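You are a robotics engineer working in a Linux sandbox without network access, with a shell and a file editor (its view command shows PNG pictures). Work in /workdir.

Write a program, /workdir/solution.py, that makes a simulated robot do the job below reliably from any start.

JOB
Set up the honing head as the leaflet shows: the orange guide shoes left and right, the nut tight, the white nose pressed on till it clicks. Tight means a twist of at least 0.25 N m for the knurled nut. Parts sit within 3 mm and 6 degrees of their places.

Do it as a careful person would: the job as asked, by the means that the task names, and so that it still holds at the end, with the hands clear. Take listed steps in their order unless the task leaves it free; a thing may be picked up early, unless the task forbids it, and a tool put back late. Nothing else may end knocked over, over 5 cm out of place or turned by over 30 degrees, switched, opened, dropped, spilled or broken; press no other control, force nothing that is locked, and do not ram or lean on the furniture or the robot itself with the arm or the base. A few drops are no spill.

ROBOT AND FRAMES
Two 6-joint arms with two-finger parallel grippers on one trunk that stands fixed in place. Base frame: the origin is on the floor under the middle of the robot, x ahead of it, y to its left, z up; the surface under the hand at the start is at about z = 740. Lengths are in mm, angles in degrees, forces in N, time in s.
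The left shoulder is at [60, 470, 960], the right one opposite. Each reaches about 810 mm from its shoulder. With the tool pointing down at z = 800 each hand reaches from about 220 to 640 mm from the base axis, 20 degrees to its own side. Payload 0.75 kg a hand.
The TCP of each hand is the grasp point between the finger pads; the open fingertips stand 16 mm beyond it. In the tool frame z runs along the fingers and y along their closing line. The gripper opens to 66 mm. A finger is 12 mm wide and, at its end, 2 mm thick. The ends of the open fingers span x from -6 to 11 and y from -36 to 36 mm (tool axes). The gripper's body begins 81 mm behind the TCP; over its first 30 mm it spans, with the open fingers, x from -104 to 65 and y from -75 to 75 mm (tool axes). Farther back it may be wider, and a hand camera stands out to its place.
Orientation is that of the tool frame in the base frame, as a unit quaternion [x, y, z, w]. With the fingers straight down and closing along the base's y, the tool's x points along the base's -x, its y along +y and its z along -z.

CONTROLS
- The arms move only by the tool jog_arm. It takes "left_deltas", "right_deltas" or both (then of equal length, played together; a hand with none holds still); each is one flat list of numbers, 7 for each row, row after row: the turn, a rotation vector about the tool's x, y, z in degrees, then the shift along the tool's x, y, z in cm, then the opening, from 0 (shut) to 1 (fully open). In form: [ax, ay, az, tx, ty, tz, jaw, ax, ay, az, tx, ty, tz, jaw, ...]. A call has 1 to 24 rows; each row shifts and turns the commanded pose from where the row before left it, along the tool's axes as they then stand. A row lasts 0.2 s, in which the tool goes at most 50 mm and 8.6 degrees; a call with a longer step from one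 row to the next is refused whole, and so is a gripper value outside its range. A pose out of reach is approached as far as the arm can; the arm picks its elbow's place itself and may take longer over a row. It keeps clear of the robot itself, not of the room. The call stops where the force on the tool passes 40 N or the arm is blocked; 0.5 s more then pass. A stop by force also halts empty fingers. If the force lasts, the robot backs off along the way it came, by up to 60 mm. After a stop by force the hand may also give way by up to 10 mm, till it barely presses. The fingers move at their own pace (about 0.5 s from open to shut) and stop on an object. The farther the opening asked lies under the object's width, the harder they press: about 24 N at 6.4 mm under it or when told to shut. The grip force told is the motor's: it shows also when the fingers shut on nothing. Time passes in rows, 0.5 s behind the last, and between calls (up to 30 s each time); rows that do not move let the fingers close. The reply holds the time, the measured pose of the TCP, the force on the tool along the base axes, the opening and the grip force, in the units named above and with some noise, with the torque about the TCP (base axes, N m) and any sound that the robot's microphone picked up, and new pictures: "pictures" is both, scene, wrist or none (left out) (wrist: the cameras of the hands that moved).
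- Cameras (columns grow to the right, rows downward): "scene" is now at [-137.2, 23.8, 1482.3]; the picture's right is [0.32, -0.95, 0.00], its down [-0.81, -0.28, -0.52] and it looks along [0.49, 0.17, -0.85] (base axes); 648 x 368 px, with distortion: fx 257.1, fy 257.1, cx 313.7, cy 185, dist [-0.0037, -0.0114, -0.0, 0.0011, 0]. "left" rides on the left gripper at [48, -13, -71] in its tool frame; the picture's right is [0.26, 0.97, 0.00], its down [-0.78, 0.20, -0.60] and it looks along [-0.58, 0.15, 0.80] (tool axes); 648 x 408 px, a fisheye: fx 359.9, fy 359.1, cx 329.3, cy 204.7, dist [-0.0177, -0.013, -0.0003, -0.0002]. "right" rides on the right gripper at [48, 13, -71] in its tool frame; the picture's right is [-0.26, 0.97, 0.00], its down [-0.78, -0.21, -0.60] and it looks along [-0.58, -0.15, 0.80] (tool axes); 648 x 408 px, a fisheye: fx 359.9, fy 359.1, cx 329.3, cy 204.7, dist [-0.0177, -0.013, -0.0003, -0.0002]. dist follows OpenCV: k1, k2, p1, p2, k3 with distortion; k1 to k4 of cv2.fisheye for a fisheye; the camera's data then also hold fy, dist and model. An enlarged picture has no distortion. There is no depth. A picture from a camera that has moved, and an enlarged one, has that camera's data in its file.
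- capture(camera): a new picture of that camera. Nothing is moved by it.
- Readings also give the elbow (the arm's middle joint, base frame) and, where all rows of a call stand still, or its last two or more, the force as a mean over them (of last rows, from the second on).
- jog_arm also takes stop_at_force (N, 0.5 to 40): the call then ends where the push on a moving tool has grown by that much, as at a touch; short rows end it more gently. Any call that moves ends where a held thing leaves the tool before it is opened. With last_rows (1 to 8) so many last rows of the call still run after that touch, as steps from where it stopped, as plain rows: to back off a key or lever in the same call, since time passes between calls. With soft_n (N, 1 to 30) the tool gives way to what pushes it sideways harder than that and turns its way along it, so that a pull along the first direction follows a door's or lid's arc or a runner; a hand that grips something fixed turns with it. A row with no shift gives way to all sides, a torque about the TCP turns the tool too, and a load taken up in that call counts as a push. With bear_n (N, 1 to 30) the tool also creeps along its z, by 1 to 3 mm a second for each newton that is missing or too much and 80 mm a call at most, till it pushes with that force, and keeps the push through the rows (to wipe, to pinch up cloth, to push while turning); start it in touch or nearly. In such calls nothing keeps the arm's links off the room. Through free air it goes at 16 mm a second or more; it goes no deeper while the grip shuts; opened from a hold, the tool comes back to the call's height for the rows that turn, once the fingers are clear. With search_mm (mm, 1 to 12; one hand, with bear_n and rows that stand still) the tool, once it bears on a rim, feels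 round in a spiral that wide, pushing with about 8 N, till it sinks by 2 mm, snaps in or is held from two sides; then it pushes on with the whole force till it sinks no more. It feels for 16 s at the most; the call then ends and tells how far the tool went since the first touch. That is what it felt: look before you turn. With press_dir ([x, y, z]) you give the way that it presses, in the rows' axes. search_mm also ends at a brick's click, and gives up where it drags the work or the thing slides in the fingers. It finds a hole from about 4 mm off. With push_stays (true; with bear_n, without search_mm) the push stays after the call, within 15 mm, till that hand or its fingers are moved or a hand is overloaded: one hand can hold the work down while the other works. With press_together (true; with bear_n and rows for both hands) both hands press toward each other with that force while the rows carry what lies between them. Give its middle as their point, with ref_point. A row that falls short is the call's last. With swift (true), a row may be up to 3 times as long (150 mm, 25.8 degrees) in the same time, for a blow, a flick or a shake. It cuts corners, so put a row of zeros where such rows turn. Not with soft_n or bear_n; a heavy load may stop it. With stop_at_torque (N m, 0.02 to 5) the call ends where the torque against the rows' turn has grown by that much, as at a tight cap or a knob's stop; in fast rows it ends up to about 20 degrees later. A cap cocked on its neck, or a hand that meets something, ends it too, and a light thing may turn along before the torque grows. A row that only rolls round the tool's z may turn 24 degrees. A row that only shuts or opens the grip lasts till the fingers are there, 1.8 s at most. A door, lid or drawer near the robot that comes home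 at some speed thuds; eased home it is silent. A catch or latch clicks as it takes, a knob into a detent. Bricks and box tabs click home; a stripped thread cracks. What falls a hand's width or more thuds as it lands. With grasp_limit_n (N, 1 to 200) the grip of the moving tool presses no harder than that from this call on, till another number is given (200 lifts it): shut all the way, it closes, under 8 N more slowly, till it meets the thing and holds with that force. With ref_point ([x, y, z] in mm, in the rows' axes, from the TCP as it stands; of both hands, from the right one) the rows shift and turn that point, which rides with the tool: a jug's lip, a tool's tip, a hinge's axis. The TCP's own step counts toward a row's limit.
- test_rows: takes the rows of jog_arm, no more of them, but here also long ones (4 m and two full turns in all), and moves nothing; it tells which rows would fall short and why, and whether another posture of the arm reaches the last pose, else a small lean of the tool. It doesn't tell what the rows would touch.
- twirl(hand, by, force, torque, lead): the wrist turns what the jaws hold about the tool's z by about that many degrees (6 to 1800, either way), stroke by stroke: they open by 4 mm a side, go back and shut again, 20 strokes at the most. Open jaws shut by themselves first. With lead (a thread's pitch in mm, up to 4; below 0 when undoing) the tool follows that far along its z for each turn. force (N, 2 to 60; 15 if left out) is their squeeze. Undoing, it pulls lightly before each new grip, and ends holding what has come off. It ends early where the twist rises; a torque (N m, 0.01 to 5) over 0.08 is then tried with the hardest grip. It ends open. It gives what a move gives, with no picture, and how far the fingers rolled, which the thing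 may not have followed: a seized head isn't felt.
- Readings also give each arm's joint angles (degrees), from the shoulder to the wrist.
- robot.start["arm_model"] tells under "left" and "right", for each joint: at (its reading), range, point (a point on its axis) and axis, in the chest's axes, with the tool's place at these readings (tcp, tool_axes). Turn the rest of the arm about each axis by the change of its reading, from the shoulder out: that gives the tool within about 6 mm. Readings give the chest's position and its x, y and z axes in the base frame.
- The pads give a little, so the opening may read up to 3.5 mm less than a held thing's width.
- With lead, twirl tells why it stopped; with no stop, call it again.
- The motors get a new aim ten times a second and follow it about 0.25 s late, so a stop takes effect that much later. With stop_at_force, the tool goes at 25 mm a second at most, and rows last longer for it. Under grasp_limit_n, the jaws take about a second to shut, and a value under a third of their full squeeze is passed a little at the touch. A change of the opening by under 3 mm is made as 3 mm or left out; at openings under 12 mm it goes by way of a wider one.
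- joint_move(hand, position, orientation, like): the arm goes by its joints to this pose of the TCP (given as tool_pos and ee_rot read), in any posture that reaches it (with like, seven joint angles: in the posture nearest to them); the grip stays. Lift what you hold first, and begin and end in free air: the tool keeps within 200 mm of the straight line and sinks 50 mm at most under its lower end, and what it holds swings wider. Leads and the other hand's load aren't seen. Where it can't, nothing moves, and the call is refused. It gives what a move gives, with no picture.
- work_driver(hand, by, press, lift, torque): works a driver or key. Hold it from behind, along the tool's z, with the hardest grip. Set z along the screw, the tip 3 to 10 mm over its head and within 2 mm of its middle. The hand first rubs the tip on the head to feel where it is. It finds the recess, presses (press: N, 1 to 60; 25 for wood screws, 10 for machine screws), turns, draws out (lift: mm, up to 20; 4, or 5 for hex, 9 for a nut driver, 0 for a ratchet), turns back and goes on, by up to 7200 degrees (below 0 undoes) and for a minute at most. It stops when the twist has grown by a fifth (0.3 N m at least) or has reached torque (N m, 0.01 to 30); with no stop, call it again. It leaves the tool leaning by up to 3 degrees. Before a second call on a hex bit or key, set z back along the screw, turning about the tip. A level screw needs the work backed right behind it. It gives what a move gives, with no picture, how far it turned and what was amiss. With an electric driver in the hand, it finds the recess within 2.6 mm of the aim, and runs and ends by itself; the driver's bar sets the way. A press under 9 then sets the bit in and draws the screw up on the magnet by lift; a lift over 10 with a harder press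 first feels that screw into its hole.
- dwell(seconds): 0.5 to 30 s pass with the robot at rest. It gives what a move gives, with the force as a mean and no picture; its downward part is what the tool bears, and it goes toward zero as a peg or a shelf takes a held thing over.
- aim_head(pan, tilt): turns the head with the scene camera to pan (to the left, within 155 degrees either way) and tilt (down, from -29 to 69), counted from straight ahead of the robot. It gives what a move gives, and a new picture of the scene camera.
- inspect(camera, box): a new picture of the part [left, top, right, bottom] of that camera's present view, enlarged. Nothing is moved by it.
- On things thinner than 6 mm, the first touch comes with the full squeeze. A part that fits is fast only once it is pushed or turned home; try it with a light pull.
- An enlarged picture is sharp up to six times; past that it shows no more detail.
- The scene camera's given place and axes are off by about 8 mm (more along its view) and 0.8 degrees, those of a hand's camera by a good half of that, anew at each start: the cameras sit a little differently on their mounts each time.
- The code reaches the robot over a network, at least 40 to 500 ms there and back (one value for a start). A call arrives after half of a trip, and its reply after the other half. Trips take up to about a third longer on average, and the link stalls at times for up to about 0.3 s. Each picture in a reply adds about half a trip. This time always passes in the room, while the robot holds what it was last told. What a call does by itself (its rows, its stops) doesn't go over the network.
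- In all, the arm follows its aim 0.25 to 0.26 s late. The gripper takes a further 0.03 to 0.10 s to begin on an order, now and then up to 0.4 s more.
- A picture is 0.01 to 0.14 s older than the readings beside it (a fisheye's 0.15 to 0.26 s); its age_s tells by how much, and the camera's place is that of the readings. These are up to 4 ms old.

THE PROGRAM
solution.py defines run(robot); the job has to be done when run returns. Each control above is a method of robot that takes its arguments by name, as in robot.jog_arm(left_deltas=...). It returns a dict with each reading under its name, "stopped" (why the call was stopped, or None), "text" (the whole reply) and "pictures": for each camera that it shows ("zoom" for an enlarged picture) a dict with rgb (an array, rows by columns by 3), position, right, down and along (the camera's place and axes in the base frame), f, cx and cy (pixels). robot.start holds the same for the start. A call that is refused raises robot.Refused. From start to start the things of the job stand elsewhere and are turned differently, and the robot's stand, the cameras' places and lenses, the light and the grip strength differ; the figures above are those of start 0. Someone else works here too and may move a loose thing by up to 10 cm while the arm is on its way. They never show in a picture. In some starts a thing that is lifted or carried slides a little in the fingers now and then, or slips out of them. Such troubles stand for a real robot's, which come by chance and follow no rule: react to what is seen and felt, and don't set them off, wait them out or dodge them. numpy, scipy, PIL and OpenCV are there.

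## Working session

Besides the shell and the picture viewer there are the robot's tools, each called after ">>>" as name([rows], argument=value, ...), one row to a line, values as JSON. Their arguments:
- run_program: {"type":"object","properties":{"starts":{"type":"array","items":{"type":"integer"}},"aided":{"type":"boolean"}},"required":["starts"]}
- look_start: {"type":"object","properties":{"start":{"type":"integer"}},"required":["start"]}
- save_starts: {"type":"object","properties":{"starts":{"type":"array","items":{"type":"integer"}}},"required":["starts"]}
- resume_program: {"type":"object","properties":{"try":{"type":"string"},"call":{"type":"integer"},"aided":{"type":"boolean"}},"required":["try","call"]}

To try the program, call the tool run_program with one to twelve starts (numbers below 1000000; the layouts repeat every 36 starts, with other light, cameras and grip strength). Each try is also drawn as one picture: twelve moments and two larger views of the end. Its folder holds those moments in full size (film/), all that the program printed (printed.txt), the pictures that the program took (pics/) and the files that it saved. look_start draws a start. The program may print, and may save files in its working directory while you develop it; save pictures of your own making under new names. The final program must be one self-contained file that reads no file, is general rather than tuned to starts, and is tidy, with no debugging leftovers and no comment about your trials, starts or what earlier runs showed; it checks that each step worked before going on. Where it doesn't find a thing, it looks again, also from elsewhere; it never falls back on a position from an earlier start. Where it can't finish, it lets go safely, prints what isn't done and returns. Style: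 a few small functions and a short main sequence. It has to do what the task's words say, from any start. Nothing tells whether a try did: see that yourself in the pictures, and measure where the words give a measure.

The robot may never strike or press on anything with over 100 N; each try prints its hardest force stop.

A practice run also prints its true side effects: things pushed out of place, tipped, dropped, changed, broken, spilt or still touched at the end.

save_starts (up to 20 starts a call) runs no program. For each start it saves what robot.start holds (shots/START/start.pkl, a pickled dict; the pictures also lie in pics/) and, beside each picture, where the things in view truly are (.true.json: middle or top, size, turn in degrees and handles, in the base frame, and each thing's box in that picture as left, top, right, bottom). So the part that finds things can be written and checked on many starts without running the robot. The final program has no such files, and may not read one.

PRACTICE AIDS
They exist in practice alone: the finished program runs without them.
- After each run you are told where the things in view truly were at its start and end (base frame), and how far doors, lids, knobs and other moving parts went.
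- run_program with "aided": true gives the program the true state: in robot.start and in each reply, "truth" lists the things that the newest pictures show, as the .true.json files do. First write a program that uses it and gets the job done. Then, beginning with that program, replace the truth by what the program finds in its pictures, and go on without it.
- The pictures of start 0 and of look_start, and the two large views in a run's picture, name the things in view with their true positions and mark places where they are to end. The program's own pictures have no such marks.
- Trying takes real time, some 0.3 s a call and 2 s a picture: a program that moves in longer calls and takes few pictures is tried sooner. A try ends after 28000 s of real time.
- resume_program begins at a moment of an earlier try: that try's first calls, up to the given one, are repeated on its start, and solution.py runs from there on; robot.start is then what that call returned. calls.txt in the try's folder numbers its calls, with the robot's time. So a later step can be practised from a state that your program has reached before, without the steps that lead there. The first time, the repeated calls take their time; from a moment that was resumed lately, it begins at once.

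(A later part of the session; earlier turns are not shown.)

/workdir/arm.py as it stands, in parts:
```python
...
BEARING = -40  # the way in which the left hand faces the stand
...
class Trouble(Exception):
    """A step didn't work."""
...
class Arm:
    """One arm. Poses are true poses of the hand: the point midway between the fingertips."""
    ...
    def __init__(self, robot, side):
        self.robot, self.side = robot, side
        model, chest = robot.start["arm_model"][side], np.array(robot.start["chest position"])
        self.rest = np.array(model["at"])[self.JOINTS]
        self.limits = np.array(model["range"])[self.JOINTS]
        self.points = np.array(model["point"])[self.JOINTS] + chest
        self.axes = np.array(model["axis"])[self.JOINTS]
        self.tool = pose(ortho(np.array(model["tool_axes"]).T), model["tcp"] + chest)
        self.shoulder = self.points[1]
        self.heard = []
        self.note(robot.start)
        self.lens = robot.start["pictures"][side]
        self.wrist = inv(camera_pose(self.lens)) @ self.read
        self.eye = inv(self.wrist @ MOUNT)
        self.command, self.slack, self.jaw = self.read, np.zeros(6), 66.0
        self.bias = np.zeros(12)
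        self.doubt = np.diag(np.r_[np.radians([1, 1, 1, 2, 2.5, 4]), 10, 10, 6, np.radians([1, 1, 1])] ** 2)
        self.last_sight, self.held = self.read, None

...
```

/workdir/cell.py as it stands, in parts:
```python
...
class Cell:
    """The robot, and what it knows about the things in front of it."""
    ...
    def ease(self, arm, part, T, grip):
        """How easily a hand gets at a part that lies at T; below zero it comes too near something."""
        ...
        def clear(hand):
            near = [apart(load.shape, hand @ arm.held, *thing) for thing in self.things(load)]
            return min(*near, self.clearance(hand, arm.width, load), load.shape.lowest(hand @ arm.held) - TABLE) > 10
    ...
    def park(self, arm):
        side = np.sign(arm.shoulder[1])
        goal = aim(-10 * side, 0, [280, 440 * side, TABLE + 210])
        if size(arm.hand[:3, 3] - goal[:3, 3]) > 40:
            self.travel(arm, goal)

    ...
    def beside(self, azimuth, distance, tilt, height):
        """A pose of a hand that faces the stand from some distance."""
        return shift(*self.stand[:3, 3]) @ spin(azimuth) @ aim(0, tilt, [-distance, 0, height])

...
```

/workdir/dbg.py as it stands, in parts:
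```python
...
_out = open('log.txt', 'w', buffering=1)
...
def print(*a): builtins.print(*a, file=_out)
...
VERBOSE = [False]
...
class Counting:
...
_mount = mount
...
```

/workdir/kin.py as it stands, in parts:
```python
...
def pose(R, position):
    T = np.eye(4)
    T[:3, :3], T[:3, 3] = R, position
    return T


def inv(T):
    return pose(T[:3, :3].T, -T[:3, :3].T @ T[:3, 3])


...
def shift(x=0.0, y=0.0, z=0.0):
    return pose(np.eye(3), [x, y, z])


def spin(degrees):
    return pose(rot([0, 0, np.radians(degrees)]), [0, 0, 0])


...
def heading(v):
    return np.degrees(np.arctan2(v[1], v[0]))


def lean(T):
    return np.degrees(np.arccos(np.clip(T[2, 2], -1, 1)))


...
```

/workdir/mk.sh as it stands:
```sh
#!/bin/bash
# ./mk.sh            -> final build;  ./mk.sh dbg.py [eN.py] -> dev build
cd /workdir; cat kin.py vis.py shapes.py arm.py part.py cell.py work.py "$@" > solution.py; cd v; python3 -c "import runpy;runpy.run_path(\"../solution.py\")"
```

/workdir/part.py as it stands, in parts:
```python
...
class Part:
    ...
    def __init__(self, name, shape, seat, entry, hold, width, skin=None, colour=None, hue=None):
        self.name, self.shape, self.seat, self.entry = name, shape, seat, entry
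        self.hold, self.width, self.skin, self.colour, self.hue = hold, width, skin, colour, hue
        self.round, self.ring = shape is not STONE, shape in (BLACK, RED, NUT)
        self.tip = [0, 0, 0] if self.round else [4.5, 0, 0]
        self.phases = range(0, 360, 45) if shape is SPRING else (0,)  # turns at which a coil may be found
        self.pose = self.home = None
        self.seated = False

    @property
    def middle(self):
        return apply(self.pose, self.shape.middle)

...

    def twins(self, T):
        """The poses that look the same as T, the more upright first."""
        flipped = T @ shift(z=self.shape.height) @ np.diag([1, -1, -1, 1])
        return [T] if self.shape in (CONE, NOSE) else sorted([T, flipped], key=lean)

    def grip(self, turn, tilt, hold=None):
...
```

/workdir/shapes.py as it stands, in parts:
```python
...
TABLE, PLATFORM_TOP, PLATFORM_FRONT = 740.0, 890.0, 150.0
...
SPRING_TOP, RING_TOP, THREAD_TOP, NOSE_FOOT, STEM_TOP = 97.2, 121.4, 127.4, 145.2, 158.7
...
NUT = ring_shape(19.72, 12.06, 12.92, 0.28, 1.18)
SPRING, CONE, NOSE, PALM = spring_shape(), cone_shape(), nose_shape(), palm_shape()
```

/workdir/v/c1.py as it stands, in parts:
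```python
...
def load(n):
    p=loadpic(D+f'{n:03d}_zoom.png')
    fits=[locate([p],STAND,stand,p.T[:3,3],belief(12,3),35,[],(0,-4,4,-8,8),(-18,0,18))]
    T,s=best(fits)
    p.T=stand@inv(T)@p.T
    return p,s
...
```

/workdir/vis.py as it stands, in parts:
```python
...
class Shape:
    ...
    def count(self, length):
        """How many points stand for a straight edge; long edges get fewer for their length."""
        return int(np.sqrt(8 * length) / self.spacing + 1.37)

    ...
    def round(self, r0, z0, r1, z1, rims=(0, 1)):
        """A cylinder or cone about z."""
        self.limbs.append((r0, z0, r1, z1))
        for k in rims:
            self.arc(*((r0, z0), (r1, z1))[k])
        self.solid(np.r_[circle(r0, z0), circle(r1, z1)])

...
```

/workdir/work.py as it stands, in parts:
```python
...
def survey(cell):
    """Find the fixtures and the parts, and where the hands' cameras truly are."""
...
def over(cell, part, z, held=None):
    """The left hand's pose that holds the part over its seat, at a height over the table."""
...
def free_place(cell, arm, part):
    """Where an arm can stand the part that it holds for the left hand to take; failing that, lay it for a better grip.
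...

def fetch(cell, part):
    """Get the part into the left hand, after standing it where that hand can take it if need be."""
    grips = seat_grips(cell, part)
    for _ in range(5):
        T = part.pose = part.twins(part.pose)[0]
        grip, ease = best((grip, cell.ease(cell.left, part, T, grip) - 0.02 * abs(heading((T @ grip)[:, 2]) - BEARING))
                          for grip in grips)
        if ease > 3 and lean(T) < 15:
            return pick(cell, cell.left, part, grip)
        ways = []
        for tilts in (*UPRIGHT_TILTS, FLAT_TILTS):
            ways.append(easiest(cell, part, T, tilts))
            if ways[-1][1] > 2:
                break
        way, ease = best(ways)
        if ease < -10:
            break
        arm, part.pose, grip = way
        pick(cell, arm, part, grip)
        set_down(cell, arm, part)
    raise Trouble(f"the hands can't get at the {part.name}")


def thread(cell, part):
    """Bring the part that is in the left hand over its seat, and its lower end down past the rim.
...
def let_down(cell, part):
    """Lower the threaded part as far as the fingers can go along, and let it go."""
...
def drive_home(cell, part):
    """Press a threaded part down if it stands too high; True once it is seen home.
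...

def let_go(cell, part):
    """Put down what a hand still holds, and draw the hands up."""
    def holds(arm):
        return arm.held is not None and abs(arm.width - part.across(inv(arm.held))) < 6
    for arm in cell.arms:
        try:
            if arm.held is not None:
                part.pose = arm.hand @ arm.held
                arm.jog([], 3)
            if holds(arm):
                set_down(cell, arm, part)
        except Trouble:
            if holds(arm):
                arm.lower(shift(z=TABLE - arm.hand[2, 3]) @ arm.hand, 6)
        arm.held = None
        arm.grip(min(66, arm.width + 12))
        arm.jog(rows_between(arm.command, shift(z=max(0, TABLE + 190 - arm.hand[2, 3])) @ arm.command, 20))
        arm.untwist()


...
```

```bash
cd /workdir && python3 - <<'E'
import re,glob,os
def calls(k):
    L=[l.split() for l in open(f'runs/040_start{k}/calls.txt')]
    return [(int(l[0]),float(l[1]),l[3]) for l in L]
c=calls(63)
row=[]
for (n,t,w),(n0,t0,_) in zip(c[1:],c):
    if 1150<=n<=1600:
        if w!='jog_arm':
            print(' '.join(row)); row=[f'{n}@{t:.0f}:{w[:4]}']
        else: row.append(f'{t-t0:.1f}')
print(' '.join(row))
E
ls runs/040_start63/pics | sed -n '395,420p'; ls runs/040_start63/pics | tail -4; ls runs/040_start63/film
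```

```text
1.5 1.6 2.1
1153@1842:insp 1.9
1155@1844:insp 1.8 1.5 1.6 1.5
1160@1851:insp 1.9 1.6 2.4
1164@1857:insp 2.6 2.9 1.4 3.4 1.3
1170@1869:insp
1171@1870:insp 2.5 1.5 1.6 1.5 1.5 1.6 1.5 1.6
1180@1884:insp
1181@1885:insp 2.8 1.6 1.5 1.6 1.6 1.5 1.6 1.5 1.6 1.5 1.6 1.5 1.6
1195@1907:insp
1196@1910:insp 2.3 1.6 1.5 1.6 1.9 1.8
1203@1921:insp
1204@1922:insp 2.9 3.4 1.5 1.9 1.6
1210@1933:insp 2.7 1.7 3.8 1.1 3.6
1216@1947:insp 3.2 3.7 1.2 3.5
1221@1958:insp 2.6 1.7 4.0 1.2 3.7
1227@1972:insp 2.7 1.7 3.9 1.2 3.6
1233@1985:insp 2.7 1.6 3.7 1.2 3.6
1239@1998:insp 2.8 3.6 1.4 3.7
1244@2010:insp 2.2 3.8 1.1 3.8
1249@2021:insp 2.8 1.5 1.7 3.5 1.2 3.8
1256@2036:insp 2.9 4.0 1.1 3.6
1261@2048:insp 2.8 1.1 4.0 1.1 3.9
1267@2061:insp 2.9 4.0 0.9 3.8
1272@2072:insp 2.7 1.2 3.5 1.2 3.5
1278@2085:insp 2.7 4.0 1.1 3.8
1283@2097:insp 2.7 4.0 1.1 3.6
1288@2108:insp 2.3 4.0 1.2 3.5
1293@2120:insp 2.7 4.0 1.2 3.7
1298@2132:insp 2.6 1.7 4.1 1.1 3.6
1304@2145:insp 2.6 1.7 3.6 0.9 3.6
1310@2158:insp 2.6 1.2 4.1 1.2 3.6
1316@2170:insp 2.8 4.0 1.1 3.8
1321@2182:insp 2.7 1.6 1.6 1.4 1.3 1.4 1.3 1.3 1.4 1.3 1.3 1.4 1.3 1.4 1.3 1.4 0.9 2.5
1340@2209:insp 2.6 1.9 1.3 1.4 1.3 1.4 1.3 1.3 1.4 1.4 1.3 1.3 1.4 1.4 1.4 1.1 2.6
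1358@2235:insp 2.7 1.5 1.6 1.5 1.1 1.4 1.3 1.4 1.3 1.4 1.3 1.3 1.4 1.3 1.4 1.3 1.4 1.3 1.2 2.7
1379@2266:insp 2.6 1.5 1.6 1.1 1.4 1.3 1.3 1.4 1.3 1.4 1.3 1.4 1.3 1.4 1.3 1.3 1.4 1.1 2.8
1399@2294:insp 2.7 1.5 1.6 1.6 1.3 1.4 1.3 1.4 1.3 1.4 1.3 1.4 1.3 1.3 1.4 1.3 1.4 1.2 2.5
1419@2323:insp 2.6 1.7 1.3 1.3 1.4 1.3 1.4 1.3 1.4 1.3 1.4 1.3 1.3 1.4 1.3 1.3 2.6
1437@2349:insp 2.7 1.5 1.2 1.3 1.4 1.3 1.4 1.3 1.4 1.3 1.4 1.4 1.3 1.3 1.4 1.4 1.1 2.6
1456@2376:insp 2.6 1.6 1.6 1.4 1.3 1.3 1.4 1.4 1.3 1.3 1.4 1.3 1.4 1.3 1.4 1.3 0.9 2.8
1475@2403:insp 2.6 1.5 1.6 1.5 1.6 1.5 1.7 1.3 1.4 1.3 1.4 1.3 1.4 1.3 1.4 1.3 1.4 1.3 1.4 1.4 1.3 2.8
1498@2437:insp 2.6 1.1 1.4 1.3 1.3 1.4 1.3 1.4 1.3 1.4 1.3 1.3 1.4 1.3 1.3 1.2 2.5 1.2 1.9 1.0 1.3 2.3 3.5 1.4
1523@2474:insp
1524@2475:insp 3.8
1526@2479:insp
1527@2480:insp 2.3 3.6 1.1 2.0 1.5
1533@2491:insp 2.7 1.5 1.7 3.8 0.9 3.8
1540@2506:insp 2.6 1.5 1.7 3.6 1.1 3.7
1547@2520:insp 2.7 4.0 1.1 3.6
1552@2532:insp 2.8 4.0 1.1 3.8
1557@2544:insp 2.6 1.7 3.7 1.2 3.6
1563@2557:insp 2.7 4.0 1.2 3.7
1568@2569:insp 2.7 4.0 1.2 3.7
1573@2581:insp 2.6 1.7 3.9 1.2 3.7
1579@2594:insp 2.7 1.6 1.5 1.5 1.7 3.6 1.1 3.8
1588@2612:insp 2.7 3.6 1.2 3.5
1593@2623:insp 2.3 3.9 1.0 3.8
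1598@2634:insp 2.6 1.7
229_zoom.json
229_zoom.png
2304_zoom.json
2304_zoom.png
2309_zoom.json
2309_zoom.png
2315_zoom.json
2315_zoom.png
2320_zoom.json
2320_zoom.png
2326_zoom.json
2326_zoom.png
2331_zoom.json
2331_zoom.png
2336_zoom.json
2336_zoom.png
2342_zoom.json
2342_zoom.png
2347_zoom.json
2347_zoom.png
2353_zoom.json
2353_zoom.png
2359_zoom.json
2359_zoom.png
2365_zoom.json
2365_zoom.png
993_zoom.json
993_zoom.png
994_zoom.json
994_zoom.png
00_0s.png
01_143s.png
02_650s.png
03_1136s.png
04_1697s.png
05_2195s.png
06_3319s.png
07_4523s.png
08_5559s.png
09_6490s.png
10_7978s.png
11_9265s.png
```

```bash
cd /workdir && cat mont.py; for k in 56 57 58 59 60 61 62 32 33 34 35; do echo $k $(ls runs/040_start$k/pics | grep -v json | tail -4); done; for k in 83 87 84 88; do echo $k; grep -E "^<pick.*F " runs/039_start$k/log.txt | tail -2 | cut -c1-60; grep "^<wrench" runs/039_start$k/log.txt; done
```

```text
import sys
from PIL import Image, ImageDraw
def mont(out, files, cols=2, scale=1.0):
    ims=[Image.open(f).convert('RGB') for f in files]
    ims=[i.resize((int(i.width*scale),int(i.height*scale)),Image.LANCZOS) for i in ims]
    w=max(i.width for i in ims);h=max(i.height for i in ims)
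    rows=(len(ims)+cols-1)//cols
    M=Image.new('RGB',(w*cols,h*rows))
    for k,i in enumerate(ims):
        ImageDraw.Draw(i).text((2,2),files[k].split('/')[-1],fill=(255,255,0))
        M.paste(i,((k%cols)*w,(k//cols)*h))
    M.save(out)
if __name__=='__main__':
    mont(sys.argv[1],sys.argv[4:],int(sys.argv[2]),float(sys.argv[3]))
56 979_zoom.png 990_zoom.png 996_zoom.png 997_zoom.png
57 971_zoom.png 972_zoom.png 986_zoom.png 987_zoom.png
58 985_zoom.png 986_zoom.png 998_zoom.png 999_zoom.png
59 990_zoom.png 995_scene.png 996_zoom.png 999_zoom.png
60 988_scene.png 989_zoom.png 992_zoom.png 994_zoom.png
61 973_zoom.png 974_zoom.png 983_zoom.png 984_zoom.png
62 990_zoom.png 995_scene.png 996_zoom.png 999_zoom.png
32 988_zoom.png 989_zoom.png 991_zoom.png 998_zoom.png
33 973_zoom.png 980_zoom.png 997_zoom.png 999_zoom.png
34 989_zoom.png 994_scene.png 995_zoom.png 998_zoom.png
35 987_zoom.png 988_zoom.png 998_zoom.png 999_zoom.png
83
<pick #1200 w 24.8 F 25.9 held [-0.24 -0.03  8.13] [-0.18  0
<pick #1234 w 24.8 F 25.8 held [-0.47  0.59  7.58] [-0.26 -0
<wrench #1158 0.41 0s
<wrench #1177 0.45 0s
87
<pick #1228 w 25.1 F 24.5 held [ 0.38 -0.05  8.26] [-0.01 -0
<pick #1257 w 25.1 F 23.8 held [0.16 0.   8.76] [ 0.18  0.17
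<wrench #1190 0.44 0s
<wrench #1208 0.42 0s
84
<pick #1194 w 24.8 F 28.6 held [ 0.28 -0.01  7.47] [ 0.2  -0
<pick #1224 w 24.8 F 28.2 held [ 0.69 -0.18  7.23] [-0.08 -0
<wrench #1155 0.53 0s
<wrench #1174 0.51 0s
88
<pick #1208 w 24.6 F 33.3 held [ 0.37 -0.06  7.22] [-0.72 -0
<pick #1240 w 24.6 F 32.4 held [ 1.1  -0.68  7.75] [-0.05 -0
<wrench #1188 0.68 0s
```

```bash
cd /workdir && grep -n "THREAD_TOP\|^NUT\|RING_TOP" shapes.py | head; ls runs/040_start63/pics | grep png | sort -n | awk -F_ '$1>1080 && $1<1235' | tr '\n' ' '; cd runs/040_start63/pics; python3 ../../../mont.py /workdir/v/n63.png 6 0.4 $(ls | grep png | sort -n | awk -F_ '$1>1095 && $1<1235' ) 1321_zoom.png
```

```text
7:SPRING_TOP, RING_TOP, THREAD_TOP, NOSE_FOOT, STEM_TOP = 97.2, 121.4, 127.4, 145.2, 158.7
117:NUT = ring_shape(19.72, 12.06, 12.92, 0.28, 1.18)
1081_scene.png 1082_zoom.png 1085_zoom.png 1087_zoom.png 1094_zoom.png 1099_zoom.png 1105_zoom.png 1106_zoom.png 1114_zoom.png 1115_zoom.png 1132_zoom.png 1133_zoom.png 1135_zoom.png 1136_zoom.png 1151_zoom.png 1152_zoom.png 1161_zoom.png 1162_zoom.png 1167_scene.png 1168_zoom.png 1171_zoom.png 1173_zoom.png 1180_zoom.png 1185_zoom.png 1195_scene.png 1196_zoom.png 1199_zoom.png 1207_zoom.png 1214_zoom.png 1216_zoom.png 1221_zoom.png 1225_zoom.png 1231_zoom.png 1232_zoom.png Traceback (most recent call last):
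  File "/workdir/runs/040_start63/pics/../../../mont.py", line 14, in <module>
    mont(sys.argv[1],sys.argv[4:],int(sys.argv[2]),float(sys.argv[3]))
    ~~~~^^^^^^^^^^^^^^^^^^^^^^^^^^^^^^^^^^^^^^^^^^^^^^^^^^^^^^^^^^^^^^
  File "/workdir/runs/040_start63/pics/../../../mont.py", line 4, in mont
    ims=[Image.open(f).convert('RGB') for f in files]
         ~~~~~~~~~~^^^
    fp = builtins.open(filename, "rb")
FileNotFoundError: [Errno 2] No such file or directory: '1321_zoom.png'
```

View /workdir/v/n63.png

```text
The path /workdir/v/n63.png does not exist. Please provide a valid path.
```

```bash
cd /workdir/runs/040_start63/pics; python3 ../../../mont.py /workdir/v/n63.png 5 0.45 $(ls | grep png | sort -n | awk -F_ '$1>1167 && $1<1300' ) $(ls | grep png | sort -n | awk -F_ '$1>1375 && $1<1405' )
```

```text
(no output)
```

View /workdir/v/n63.png

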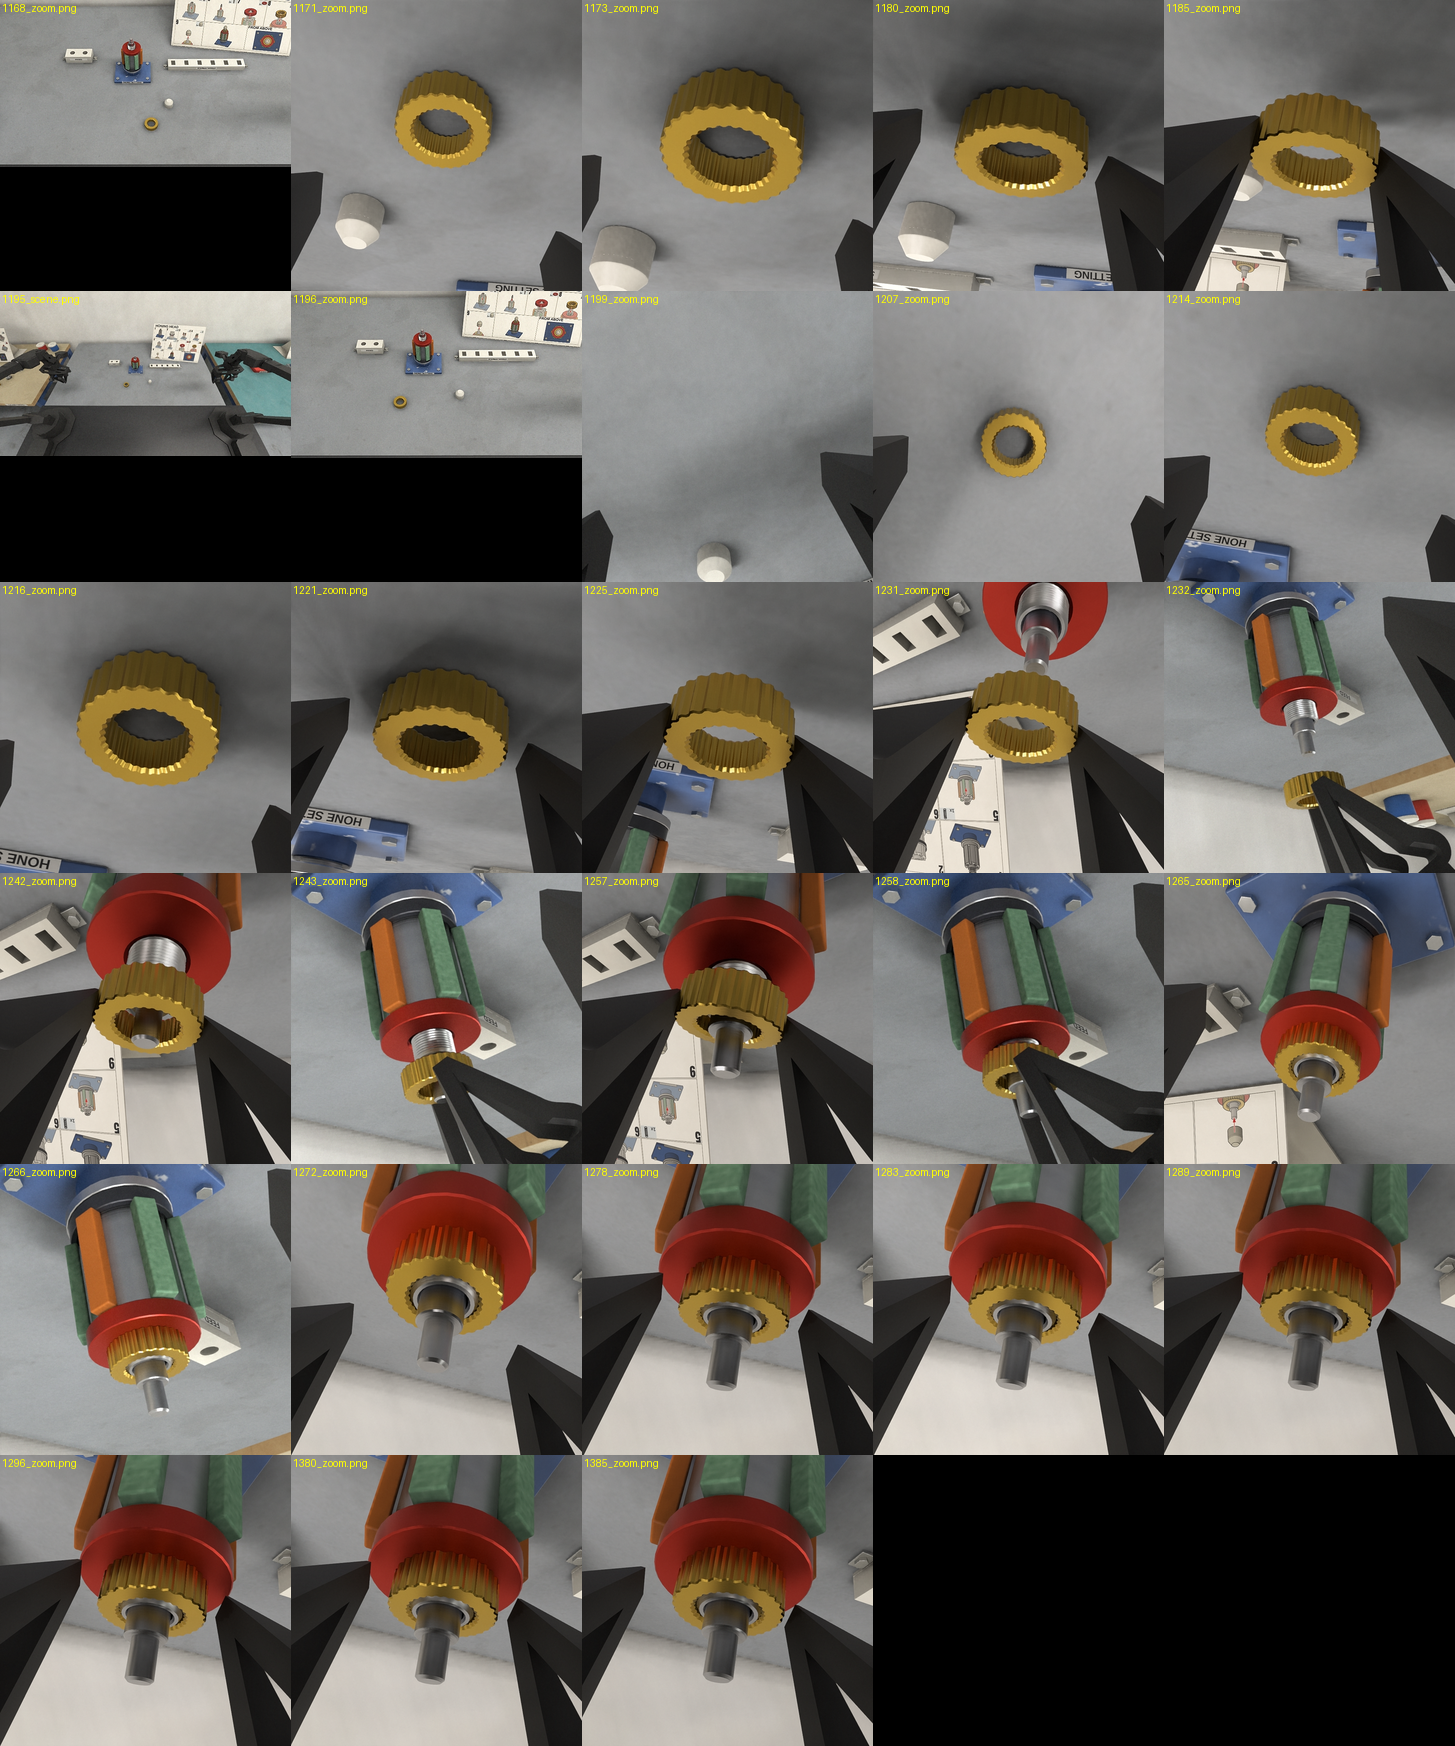

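```bash
cd /workdir && for f in runs/034_start*/log.txt runs/039_start*/log.txt; do grep -m1 "^<height_over_seat.* nut " $f | awk '{printf "%.1f ", $4}'; done; echo; sed -n 100,125p shapes.py; grep -n "def ring_shape" -A14 shapes.py
```

```text
6.0 5.9 6.0 5.9 6.0 6.0 6.0 6.0 6.0 5.9 6.0 6.0 5.9 5.9 6.0 5.9 6.0 6.0 6.0 6.0 5.9 5.9 6.0 5.9 
        s.line(root[0], *tip[:3], root[2])
    return s


def palm_shape():
    """The gripper's body and its camera, in the same frame as the fingers."""
    s = Shape(8)
    s.box(-109, 60, -75, 75, -127, -97)
    s.box(30, 62, -35, 35, -97, -77)
    s.box(-50, 50, -50, 50, -260, -127)
    return s


POCKETS, HOLES = np.arange(112.5, -113, -45), (-22.4, 22.4)
STAND, STONE, RACK, HOLDER = stand_shape(), stone_shape(), rack_shape(), holder_shape()
BLOCK, CARRIER = stone_shape(carrier=False), stone_shape(block=False)
BLACK, RED = ring_shape(29.65, 25.13, 10, 0.5, 1.2), ring_shape(28.73, 12.14, 9.94, 0.48, 1.49)
NUT = ring_shape(19.72, 12.06, 12.92, 0.28, 1.18)
SPRING, CONE, NOSE, PALM = spring_shape(), cone_shape(), nose_shape(), palm_shape()
51:def ring_shape(outer, inner, height, edge, chamfer):
52-    s = Shape()
53-    s.ring((outer, edge), (outer, height - edge), (outer - edge, height), (inner + chamfer, height),
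54-           (inner, height - chamfer), (inner, chamfer), (inner + chamfer, 0), (outer - edge, 0))
55-    return s
56-
57-
58-def holder_shape():
59-    s = Shape()
60-    s.box(-20.2, 20.2, -45.6, 45.6, 0, 30)
61-    for y in HOLES:
62-        s.line(*np.c_[polar(8.7, np.arange(0, 361, 10)) + [0, y], [30] * 37])
63-    return s
64-
65-
```

>>> save_starts(starts=[63])

```text
shots/63: start.pkl, pics/000_scene.true.json, pics/000_right.true.json, pics/000_left.true.json
```

```bash
cd /workdir && python3 - <<'E'
import re
def sub(f,a,b):
    s=open(f).read(); assert s.count(a)==1,(f,a,s.count(a)); open(f,'w').write(s.replace(a,b))
sub('part.py',"""        self.pose = self.home = None
        self.seated = False
""","""        self.sided = shape in (CONE, NOSE)  # whether one knows which of its ends has to go up
        self.pose = self.home = None
        self.seated = False
""")
sub('part.py',"return [T] if self.shape in (CONE, NOSE) else","return [T] if self.sided else")
sub('work.py','''def let_go(cell, part):''','''def slid_past(cell, nut):
    """Whether the nut, as last seen, is down on the ring though it hasn't been turned."""
    return nut.pose[2, 3] - TABLE < (RING_TOP + THREAD_TOP) / 2


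def turn_over(cell, nut):
    """Take the nut off the stand, to be put on again the other way up."""
    pick(cell, cell.left, nut, inv(nut.pose) @ cell.beside(BEARING, 0, 32, RING_TOP + 6))
    set_down(cell, cell.left, nut)
    nut.pose, nut.sided = nut.twins(nut.pose)[1], True


def put_on(cell, part):
    """Fetch a part and bring it home."""
    fetch(cell, part)
    part.sided = part.shape in (CONE, NOSE)
    cell.left.heard.clear()
    thread(cell, part)
    let_down(cell, part)
    if part.shape is not SPRING and not drive_home(cell, part):
        raise Trouble(f"the {part.name} isn't home")


def let_go(cell, part):''')
sub('work.py','''                fetch(cell, part)
                cell.left.heard.clear()
                thread(cell, part)
                let_down(cell, part)
                if part.shape is not SPRING and not drive_home(cell, part):
                    raise Trouble(f"the {part.name} isn't home")
''','''                put_on(cell, part)
                if part.shape is NUT and slid_past(cell, part):
                    turn_over(cell, part)
                    put_on(cell, part)
''')
E
cat kin.py vis.py shapes.py arm.py part.py cell.py work.py > v/cand.py
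cat > v/plan.py <<'E'
import pickle, time
exec(open('/workdir/v/cand.py').read())
class R: start=pickle.load(open('/workdir/shots/63/start.pkl','rb'))
cell=Cell(R)
cell.stand=shift(550,50,TABLE); cell.rack=shift(580,-200,TABLE)@spin(0); cell.holder=shift(620,240,TABLE)
for p in cell.parts[:-2]: p.pose=cell.stand@p.seat; p.seated=True
nut,nose=cell.parts[-2:]
def desc(T): return f"{T[:3,3].round(1)} az {heading(T[:,2]):.0f} t {180-lean(T):.0f} {'low' if T[2,0]<0 else 'up'}"
def pick(cell,arm,part,grip):
    arm.held=inv(grip); print('pick',arm.side,part.middle.round(),'lean',round(lean(part.pose)),desc(part.pose@grip),'g',round(180-lean(grip)),'ease',round(cell.ease(arm,part,part.pose,grip),1))
def set_down(cell,arm,part):
    t=time.time();place,rest=free_place(cell,arm,part); part.pose=rest; print(' down',rest[:3,3].round(),'lean',round(lean(place)),round(lean(rest)),desc(place@inv(arm.held)),round(time.time()-t))
for xy in ((415,-65),(340,-60),(470,-170)):
    nose.pose=shift(*xy,TABLE); nut.pose=cell.stand@nut.seat; nut.sided=False
    try: turn_over(cell,nut); fetch(cell,nut)
    except Trouble as e: print(e)
    print()
E
time python3 v/plan.py
```

```text
pick left [550.  50. 868.] lean 0 [550.   50.  867.4] az -40 t 32 low g 32 ease 0.9
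 down [355.   5. 740.] lean 2 0 [355.    5.  746.7] az 0 t 30 low 3
pick right [355.   5. 746.] lean 180 [354.5   7.6 744.8] az 100 t 50 low g 130 ease -1.8
 down [355.  -1. 760.] lean 100 90 [355.    6.1 757.6] az 90 t 30 up 5
pick left [355.   5. 760.] lean 90 [355.    2.9 759.1] az -90 t 45 up g 45 ease 3.9
 down [355.   5. 740.] lean 15 0 [355.1   5.  749.1] az -0 t 30 low 2
pick left [355.   5. 746.] lean 0 [355.   5. 745.] az -15 t 30 low g 30 ease 20

pick left [550.  50. 868.] lean 0 [550.   50.  867.4] az -40 t 32 low g 32 ease 0.9
 down [380.  30. 740.] lean 2 0 [380.   30.  746.7] az 0 t 30 low 3
pick right [380.  30. 746.] lean 180 [378.3  32.1 744.8] az 130 t 50 low g 130 ease -1.8
 down [380.  24. 760.] lean 100 90 [380.   31.1 757.6] az 90 t 30 up 5
pick left [380.  30. 760.] lean 90 [380.   27.9 759.1] az -90 t 45 up g 45 ease 3.9
 down [380.  30. 740.] lean 15 0 [380.1  30.  749.1] az -0 t 30 low 2
pick left [380.  30. 746.] lean 0 [380.  30. 745.] az -15 t 30 low g 30 ease 20

pick left [550.  50. 868.] lean 0 [550.   50.  867.4] az -40 t 32 low g 32 ease 0.9
 down [380. -20. 740.] lean 2 0 [380.  -20.  746.7] az -90 t 30 low 3
pick right [380. -20. 746.] lean 180 [378.3 -17.9 744.8] az 130 t 50 low g 130 ease -1.8
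 down [374. -20. 760.] lean 100 90 [381.1 -20.  757.6] az 0 t 30 up 7
pick right [380. -20. 760.] lean 90 [380.  -19.1 756.3] az 90 t 15 low g 90 ease 20
 down [374. -23. 760.] lean 90 90 [380.  -20.  756.2] az 135 t 0 low 24
pick left [380. -20. 760.] lean 90 [380.5 -20.8 756.3] az -60 t 15 low g 90 ease 20
 down [382. -26. 760.] lean 90 90 [380.  -20.  756.2] az 113 t 0 low 19
pick left [380. -20. 760.] lean 90 [380.5 -22.  759.1] az -75 t 45 up g 45 ease 3.9
 down [380. -20. 740.] lean 15 0 [380.  -20.1 749.1] az -90 t 30 low 2
pick left [380. -20. 746.] lean 0 [380. -20. 745.] az -30 t 30 low g 30 ease 20

real	1m22.449s
user	1m21.789s
sys	0m0.155s
```

```bash
cd /workdir && cp old/r39/part.py old/r39/work.py . && python3 - <<'E'
def sub(f,a,b):
    s=open(f).read(); assert s.count(a)==1,(f,a,s.count(a)); open(f,'w').write(s.replace(a,b))
sub('part.py',"""        self.pose = self.home = None
        self.seated = False
""","""        self.sided = shape in (CONE, NOSE)  # whether one knows which of its ends has to go up
        self.pose = self.home = None
        self.seated = self.engaged = False
""")
sub('part.py','''    def twins(self, T):
        """The poses that look the same as T, the more upright first."""
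        flipped = T @ shift(z=self.shape.height) @ np.diag([1, -1, -1, 1])
        return [T] if self.shape in (CONE, NOSE) else sorted([T, flipped], key=lean)
''','''    def flipped(self, T):
        return T @ shift(z=self.shape.height) @ np.diag([1, -1, -1, 1])

    def twins(self, T):
        """The poses that are as good as T, the more upright first."""
        return [T] if self.sided else sorted([T, self.flipped(T)], key=lean)
''')
sub('work.py','''def let_go(cell, part):''','''def put_on(cell, part):
    """Fetch a part and bring it home."""
    fetch(cell, part)
    cell.left.heard.clear()
    thread(cell, part)
    let_down(cell, part)
    if part.shape is not SPRING and not drive_home(cell, part):
        raise Trouble(f"the {part.name} isn't home")


def engage(cell, nut):
    """A nut that lies on the ring before any turn has slid past its thread: put it on again, the other way up."""
    for _ in range(3):
        if nut.engaged or nut.pose[2, 3] - TABLE > (RING_TOP + THREAD_TOP) / 2:
            nut.engaged = True
            return
        print("The nut has slid past its thread and is turned over.")
        pick(cell, cell.left, nut, inv(nut.pose) @ cell.beside(BEARING, 0, 32, RING_TOP + 6))
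        set_down(cell, cell.left, nut)
        nut.pose, nut.sided = nut.flipped(nut.pose), True
        put_on(cell, nut)
    raise Trouble("the nut doesn't take its thread")


def let_go(cell, part):''')
sub('work.py','''                fetch(cell, part)
                cell.left.heard.clear()
                thread(cell, part)
                let_down(cell, part)
                if part.shape is not SPRING and not drive_home(cell, part):
                    raise Trouble(f"the {part.name} isn't home")
            if part.shape is NUT:
''','''                put_on(cell, part)
            if part.shape is NUT:
                engage(cell, part)
''')
E
cat > e33.py <<'E'


class TimeUp(BaseException): pass
LIMIT = time.time() + 27 * 60
_jog2 = Arm.jog
def jog2(self, *a, **k):
    if time.time() > LIMIT: raise TimeUp()
    return _jog2(self, *a, **k)
Arm.jog = jog2
_put_on, FIRST = put_on, [True]
def put_on(cell, part):
    if part.shape is NUT and FIRST[0]:
        FIRST[0] = False
        part.pose, part.sided = part.flipped(part.pose), True
        print('FORCED flip', time.ctime())
    _put_on(cell, part)
    print('PUT ON', part.name, time.ctime())
def run(robot):
    VERBOSE[0] = True
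    robot = Counting(robot)
    if 'arm_model' not in robot.start or 'left' not in robot.start.get('pictures', {}):
        import base64, zlib
        now = robot.dwell(seconds=1)
        pics = {s: robot.capture(camera=s)['pictures'][s] for s in ('left', 'right')}
        robot.start = {**now, **pickle.loads(zlib.decompress(base64.b64decode(STATE))), 'pictures': pics}
    cell = Cell(robot)
    try:
        survey(cell)
        _mount(cell, cell.parts[-3])
        _mount(cell, cell.parts[-2])
        print('DONE', time.ctime())
        cell.park(cell.left)
    except TimeUp:
        print('TIME UP')
    except Exception:
        print('CRASH', traceback.format_exc())
    finally:
        _out.flush()
E
python3 - <<'E'
import pickle,zlib,base64
s=pickle.load(open('/workdir/shots/63/start.pkl','rb'))
open('/workdir/e33.py','a').write("\nSTATE = %r\n"%base64.b64encode(zlib.compress(pickle.dumps({k:s[k] for k in('arm_model','chest position')}))).decode())
E
./mk.sh dbg.py e33.py
```

```text
(no output)
```

>>> resume_program(try="040_start63", call=0)

```text
refused: call: 1 to 5395 in that try
```

>>> resume_program(try="040_start63", call=1)

```text
start 63: the program ran to its end; ended at 1154 s after 665 calls; force stops 0; side effects: none; picture: runs/042_start63/film.png
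truly, at the start (base frame, mm): lower keeper ring middle [464.0, 194.0, 745.0], turned -114.0 degrees; honing stone middle [580.0, -88.0, 774.0], turned -180.0 degrees; honing stone middle [580.0, -132.0, 774.0], turned -180.0 degrees; honing stone middle [580.0, -177.0, 774.0], turned -180.0 degrees; honing stone middle [580.0, -223.0, 774.0], turned -180.0 degrees; guide shoe middle [580.0, -268.0, 774.0], turned -180.0 degrees; guide shoe middle [580.0, -312.0, 774.0], turned -180.0 degrees; return spring middle [620.0, 262.0, 767.0], turned -90.0 degrees; feed cone middle [620.0, 218.0, 775.0], turned -90.0 degrees; upper keeper ring middle [496.0, 299.0, 745.0], turned -66.0 degrees; knurled nut middle [343.0, -10.0, 746.0], turned -89.0 degrees; pilot nose middle [415.0, -65.0, 753.0], turned -57.0 degrees
truly, at the end (base frame, mm): lower keeper ring middle [464.0, 194.0, 745.0], turned -114.0 degrees; honing stone middle [580.0, -88.0, 774.0], turned -180.0 degrees; honing stone middle [580.0, -132.0, 774.0], turned -180.0 degrees; honing stone middle [580.0, -177.0, 774.0], turned -180.0 degrees; honing stone middle [580.0, -223.0, 774.0], turned -180.0 degrees; guide shoe middle [580.0, -268.0, 774.0], turned -180.0 degrees; guide shoe middle [580.0, -312.0, 774.0], turned -180.0 degrees; return spring middle [620.0, 262.0, 767.0], turned -90.0 degrees; feed cone middle [620.0, 218.0, 775.0], turned -90.0 degrees; upper keeper ring middle [550.0, 50.0, 856.0], turned -25.0 degrees; knurled nut middle [550.0, 50.0, 867.0], turned -114.0 degrees; pilot nose middle [415.0, -65.0, 753.0], turned -57.0 degrees
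```

```bash
cd /workdir; grep -vE "^    [lr] #[0-9]+ at|^  L[0-9]|^  settle|^  lower" runs/042_start63/log.txt | cut -c1-190
```

```text
<scan #14 [[472.0, 189.0], [502.0, 293.0], [352.0, -16.0], [424.0, -70.0]] 1s
<scan #25 [[472.0, 189.0], [502.0, 293.0], [352.0, -16.0], [424.0, -70.0]] 1s
>pick #25 red ring left part [502.5 292.7 745. ] lean 0 hand [502.5 292.7 744.5] az -75 t 30 low g30 e20
<pick #43 w 55.2 F 27.8 held [-0.15  1.1   6.25] [ 0.55 -0.21 -0.79] 2s
>thread #43 red ring
<watch #50 [ 2.7   2.79 21.42] [2.87 1.44] 1s
<watch #56 [ 0.66 -0.14  7.53] [-0.49 -0.13] 1s
<watch #64 [ 0.95 -0.59 -1.29] [2.8 2.4] 1s
<watch #67 [-1.31  1.64  5.99] [0.85 0.29] 1s
<watch #82 [ 0.37 -0.48 -5.4 ] [-0.07 -0.28] 1s
<thread #82  6s
<height_over_seat #93 red ring 0.005044021269782206 [ 0.3  -0.49  0.01] lean 0.2 2s
PUT ON red ring Sun Dec 27 17:43:39 2026
<scan #99 [[472.0, 189.0], [352.0, -16.0], [423.0, -70.0]] 1s
FORCED flip Sun Dec 27 17:43:50 2026
>pick #99 nut right part [351.9 -15.6 746.5] lean 180 hand [351.3 -13.  744.8] az 103 t 50 low g130 e-2
<pick #115 w 38.2 F 27.9 held [-0.3  -1.56  8.48] [-0.18  0.25  0.28] 2s
<free_place #115 [355.  -1. 762.] lean 100 rest 90 hand [354.9   6.7 758.6] az 90 t 30 up 7s
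<set_down #137 [355.95   7.39 759.71] 8s
>pick #137 nut left part [355.9   7.4 759.7] lean 90 hand [355.9   5.3 759.1] az -90 t 45 up g45 e4
<pick #164 w 38.2 F 28.1 held [-0.28 -1.48  3.16] [0.02 0.25 0.28] 2s
<free_place #164 [353.   5. 745.] lean 15 rest 0 hand [355.6   5.1 747.7] az -0 t 30 low 2s
<set_down #183 [356.31   2.92 746.46] 3s
>pick #183 nut left part [356.3   2.9 746.5] lean 0 hand [356.3   2.9 745. ] az -15 t 30 low g30 e20
<pick #197 w 39.3 F 28.2 held [-0.48 -0.99  6.21] [ 0.18 -0.63 -0.13] 2s
>thread #197 nut
<watch #204 [-1.76 -2.69 17.46] [ 0.09 -0.45] 2s
<watch #207 [0.07 2.87 7.39] [0.26 0.06] 2s
<watch #218 [-0.67  0.92 -4.34] [8.93 1.  ] 2s
<thread #218  7s
<height_over_seat #225 nut -0.07594839591308755 [-0.23  0.28 -0.08] lean 0.5 2s
PUT ON nut Sun Dec 27 17:48:05 2026
The nut has slid past its thread and is turned over.
>pick #225 nut left part [559.2  45.1 867.8] lean 1 hand [559.4  44.8 867.4] az -40 t 32 low g32 e1
<pick #243 w 38.0 F 27.7 held [-0.87  0.78  7.47] [ 0.47  0.72 -0.68] 2s
<free_place #243 [355.   5. 740.] lean 1 rest 0 hand [353.9   5.  747.9] az 0 t 30 low 2s
<set_down #259 [355.18   4.02 746.46] 3s
>pick #259 nut right part [355.2   4.  746.5] lean 180 hand [354.7   6.7 744.8] az 100 t 50 low g130 e-2
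    r #274 STOPPED at [354.8   5.9 778.7] F [-1.7, -1.7, 0.4] w 0.0 stopped in row 8 (right hand): the held thing left the tool; the commanded pose is now the measured one
At the nut: stopped in row 8 (right hand): the held thing left the tool; the commanded pose is now the measured one.
>find #279 nut [353.86   4.4  780.79]
<scan #283 [[472.0, 189.0], [357.0, 4.0], [424.0, -70.0]] 1s
<changes #283 [[349.0, -5.0]] 0s
<spot #286 S71 place [349.  -5. 740.] sure 1.05 at [357.   1. 745.] lean 1 21s
<find #286 True [357.49   1.43 744.56] lean 1 22s
>pick #286 nut left part [357.5   1.4 744.6] lean 1 hand [357.5   1.4 743.1] az -16 t 29 low g30 e20
<pick #301 w 39.3 F 27.9 held [-0.11 -0.14  5.62] [-0.32 -0.76 -0.09] 2s
>thread #301 nut
<watch #308 [-1.31 -1.46 18.89] [ 0.1  -0.06] 2s
<watch #312 [0.72 0.62 5.86] [ 0.26 -0.1 ] 2s
<watch #325 [-0.98  0.78 -5.21] [11.5  -0.82] 4s
<thread #325  9s
<height_over_seat #334 nut -0.08161012536095313 [-0.28  0.13 -0.08] lean 0.5 2s
PUT ON nut Sun Dec 27 17:52:08 2026
The nut has slid past its thread and is turned over.
>pick #334 nut left part [559.1  44.9 867.8] lean 0 hand [559.4  44.8 867.4] az -40 t 32 low g32 e1
<pick #351 w 39.3 F 27.8 held [ 0.44 -0.24  4.8 ] [0.35 1.36 0.74] 1s
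<free_place #351 [355.   5. 740.] lean 1 rest 0 hand [355.5   5.1 745.1] az 0 t 30 low 1s
<set_down #366 [356.6    4.77 746.46] 2s
>pick #366 nut right part [356.6   4.8 746.5] lean 180 hand [356.1   7.4 744.8] az 100 t 50 low g130 e-2
<pick #388 w 39.1 F 28.2 held [ 1.2  -2.11  8.52] [-0.01  0.04  0.02] 2s
<free_place #388 [355.  -1. 762.] lean 100 rest 90 hand [355.    6.6 757.7] az 90 t 30 up 5s
<set_down #408 [353.75   6.6  759.72] 6s
>pick #408 nut left part [353.7   6.6 759.7] lean 90 hand [353.7   4.5 759.1] az -90 t 45 up g45 e4
<pick #435 w 38.0 F 28.1 held [ 0.91 -1.54  3.31] [-0.21  0.34  0.3 ] 2s
<free_place #435 [353.   5. 745.] lean 15 rest 0 hand [355.9   5.  747.8] az 0 t 30 low 3s
<set_down #451 [354.84   3.93 746.46] 3s
>pick #451 nut left part [354.8   3.9 746.5] lean 0 hand [354.8   3.9 745. ] az -15 t 30 low g30 e20
<pick #467 w 39.3 F 27.8 held [ 0.12 -0.48  5.68] [ 0.15  0.36 -0.59] 2s
>thread #467 nut
<watch #474 [-2.62 -3.24 21.06] [-0.3  -0.15] 2s
<watch #480 [ 1.14 -1.13  8.09] [1.03 0.52] 2s
<watch #493 [-0.46  0.8  -4.25] [8.34 5.37] 3s
<thread #493  8s
<height_over_seat #501 nut 6.04417371598754 [-0.24  0.26  6.04] lean 1.1 2s
PUT ON nut Sun Dec 27 17:57:18 2026
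<height_over_seat #507 nut 5.828202477247146 [-0.1   0.39  5.83] lean 0.8 1s
<height_over_seat #515 nut 5.2235673454790685 [0.33 0.54 5.22] lean 0.5 1s
<height_over_seat #521 nut 4.920392246953725 [0.28 0.46 4.92] lean 0.6 1s
<height_over_seat #527 nut 4.568906959639321 [0.23 0.48 4.57] lean 0.4 1s
<height_over_seat #533 nut 4.132133376680599 [0.35 0.47 4.13] lean 0.7 1s
<height_over_seat #540 nut 3.7177977224990855 [0.37 0.51 3.72] lean 0.6 1s
<height_over_seat #547 nut 3.432386295277297 [0.34 0.48 3.43] lean 0.5 1s
<height_over_seat #554 nut 2.9604714996432904 [0.47 0.54 2.96] lean 0.5 1s
<height_over_seat #560 nut 2.604104135683997 [0.44 0.48 2.6 ] lean 0.5 1s
<height_over_seat #567 nut 2.3108733224123625 [0.31 0.5  2.31] lean 0.7 1s
<height_over_seat #573 nut 1.7918566767573338 [0.48 0.51 1.79] lean 0.3 1s
<height_over_seat #583 nut 1.5725997296204923 [0.33 0.48 1.57] lean 0.4 1s
<height_over_seat #588 nut 1.0147612651661575 [0.47 0.52 1.01] lean 0.2 1s
<height_over_seat #601 nut 0.9681847945062145 [0.03 0.39 0.97] lean 0.5 1s
<height_over_seat #606 nut 0.507107593672913 [0.09 0.41 0.51] lean 0.5 1s
<height_over_seat #612 nut 0.19071382246704616 [-0.07  0.34  0.19] lean 0.5 1s
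<height_over_seat #619 nut -0.19305141932704828 [ 0.02  0.36 -0.19] lean 0.5 1s
    l #623 STOPPED at [556.6  45.1 866.5] F [-6.7, 8.2, -2.6] w 38.2 stopped in row 3 (left hand): the torque grew by the amount asked; the commanded pose is now the measured one
<height_over_seat #626 nut -0.3345012092072466 [ 0.26  0.43 -0.33] lean 0.5 1s
<wrench #641 0.47 0s
<height_over_seat #644 nut -0.4133710155017525 [ 0.43  0.44 -0.41] lean 0.4 1s
<wrench #661 0.44 0s
DONE Sun Dec 27 18:03:38 2026
```

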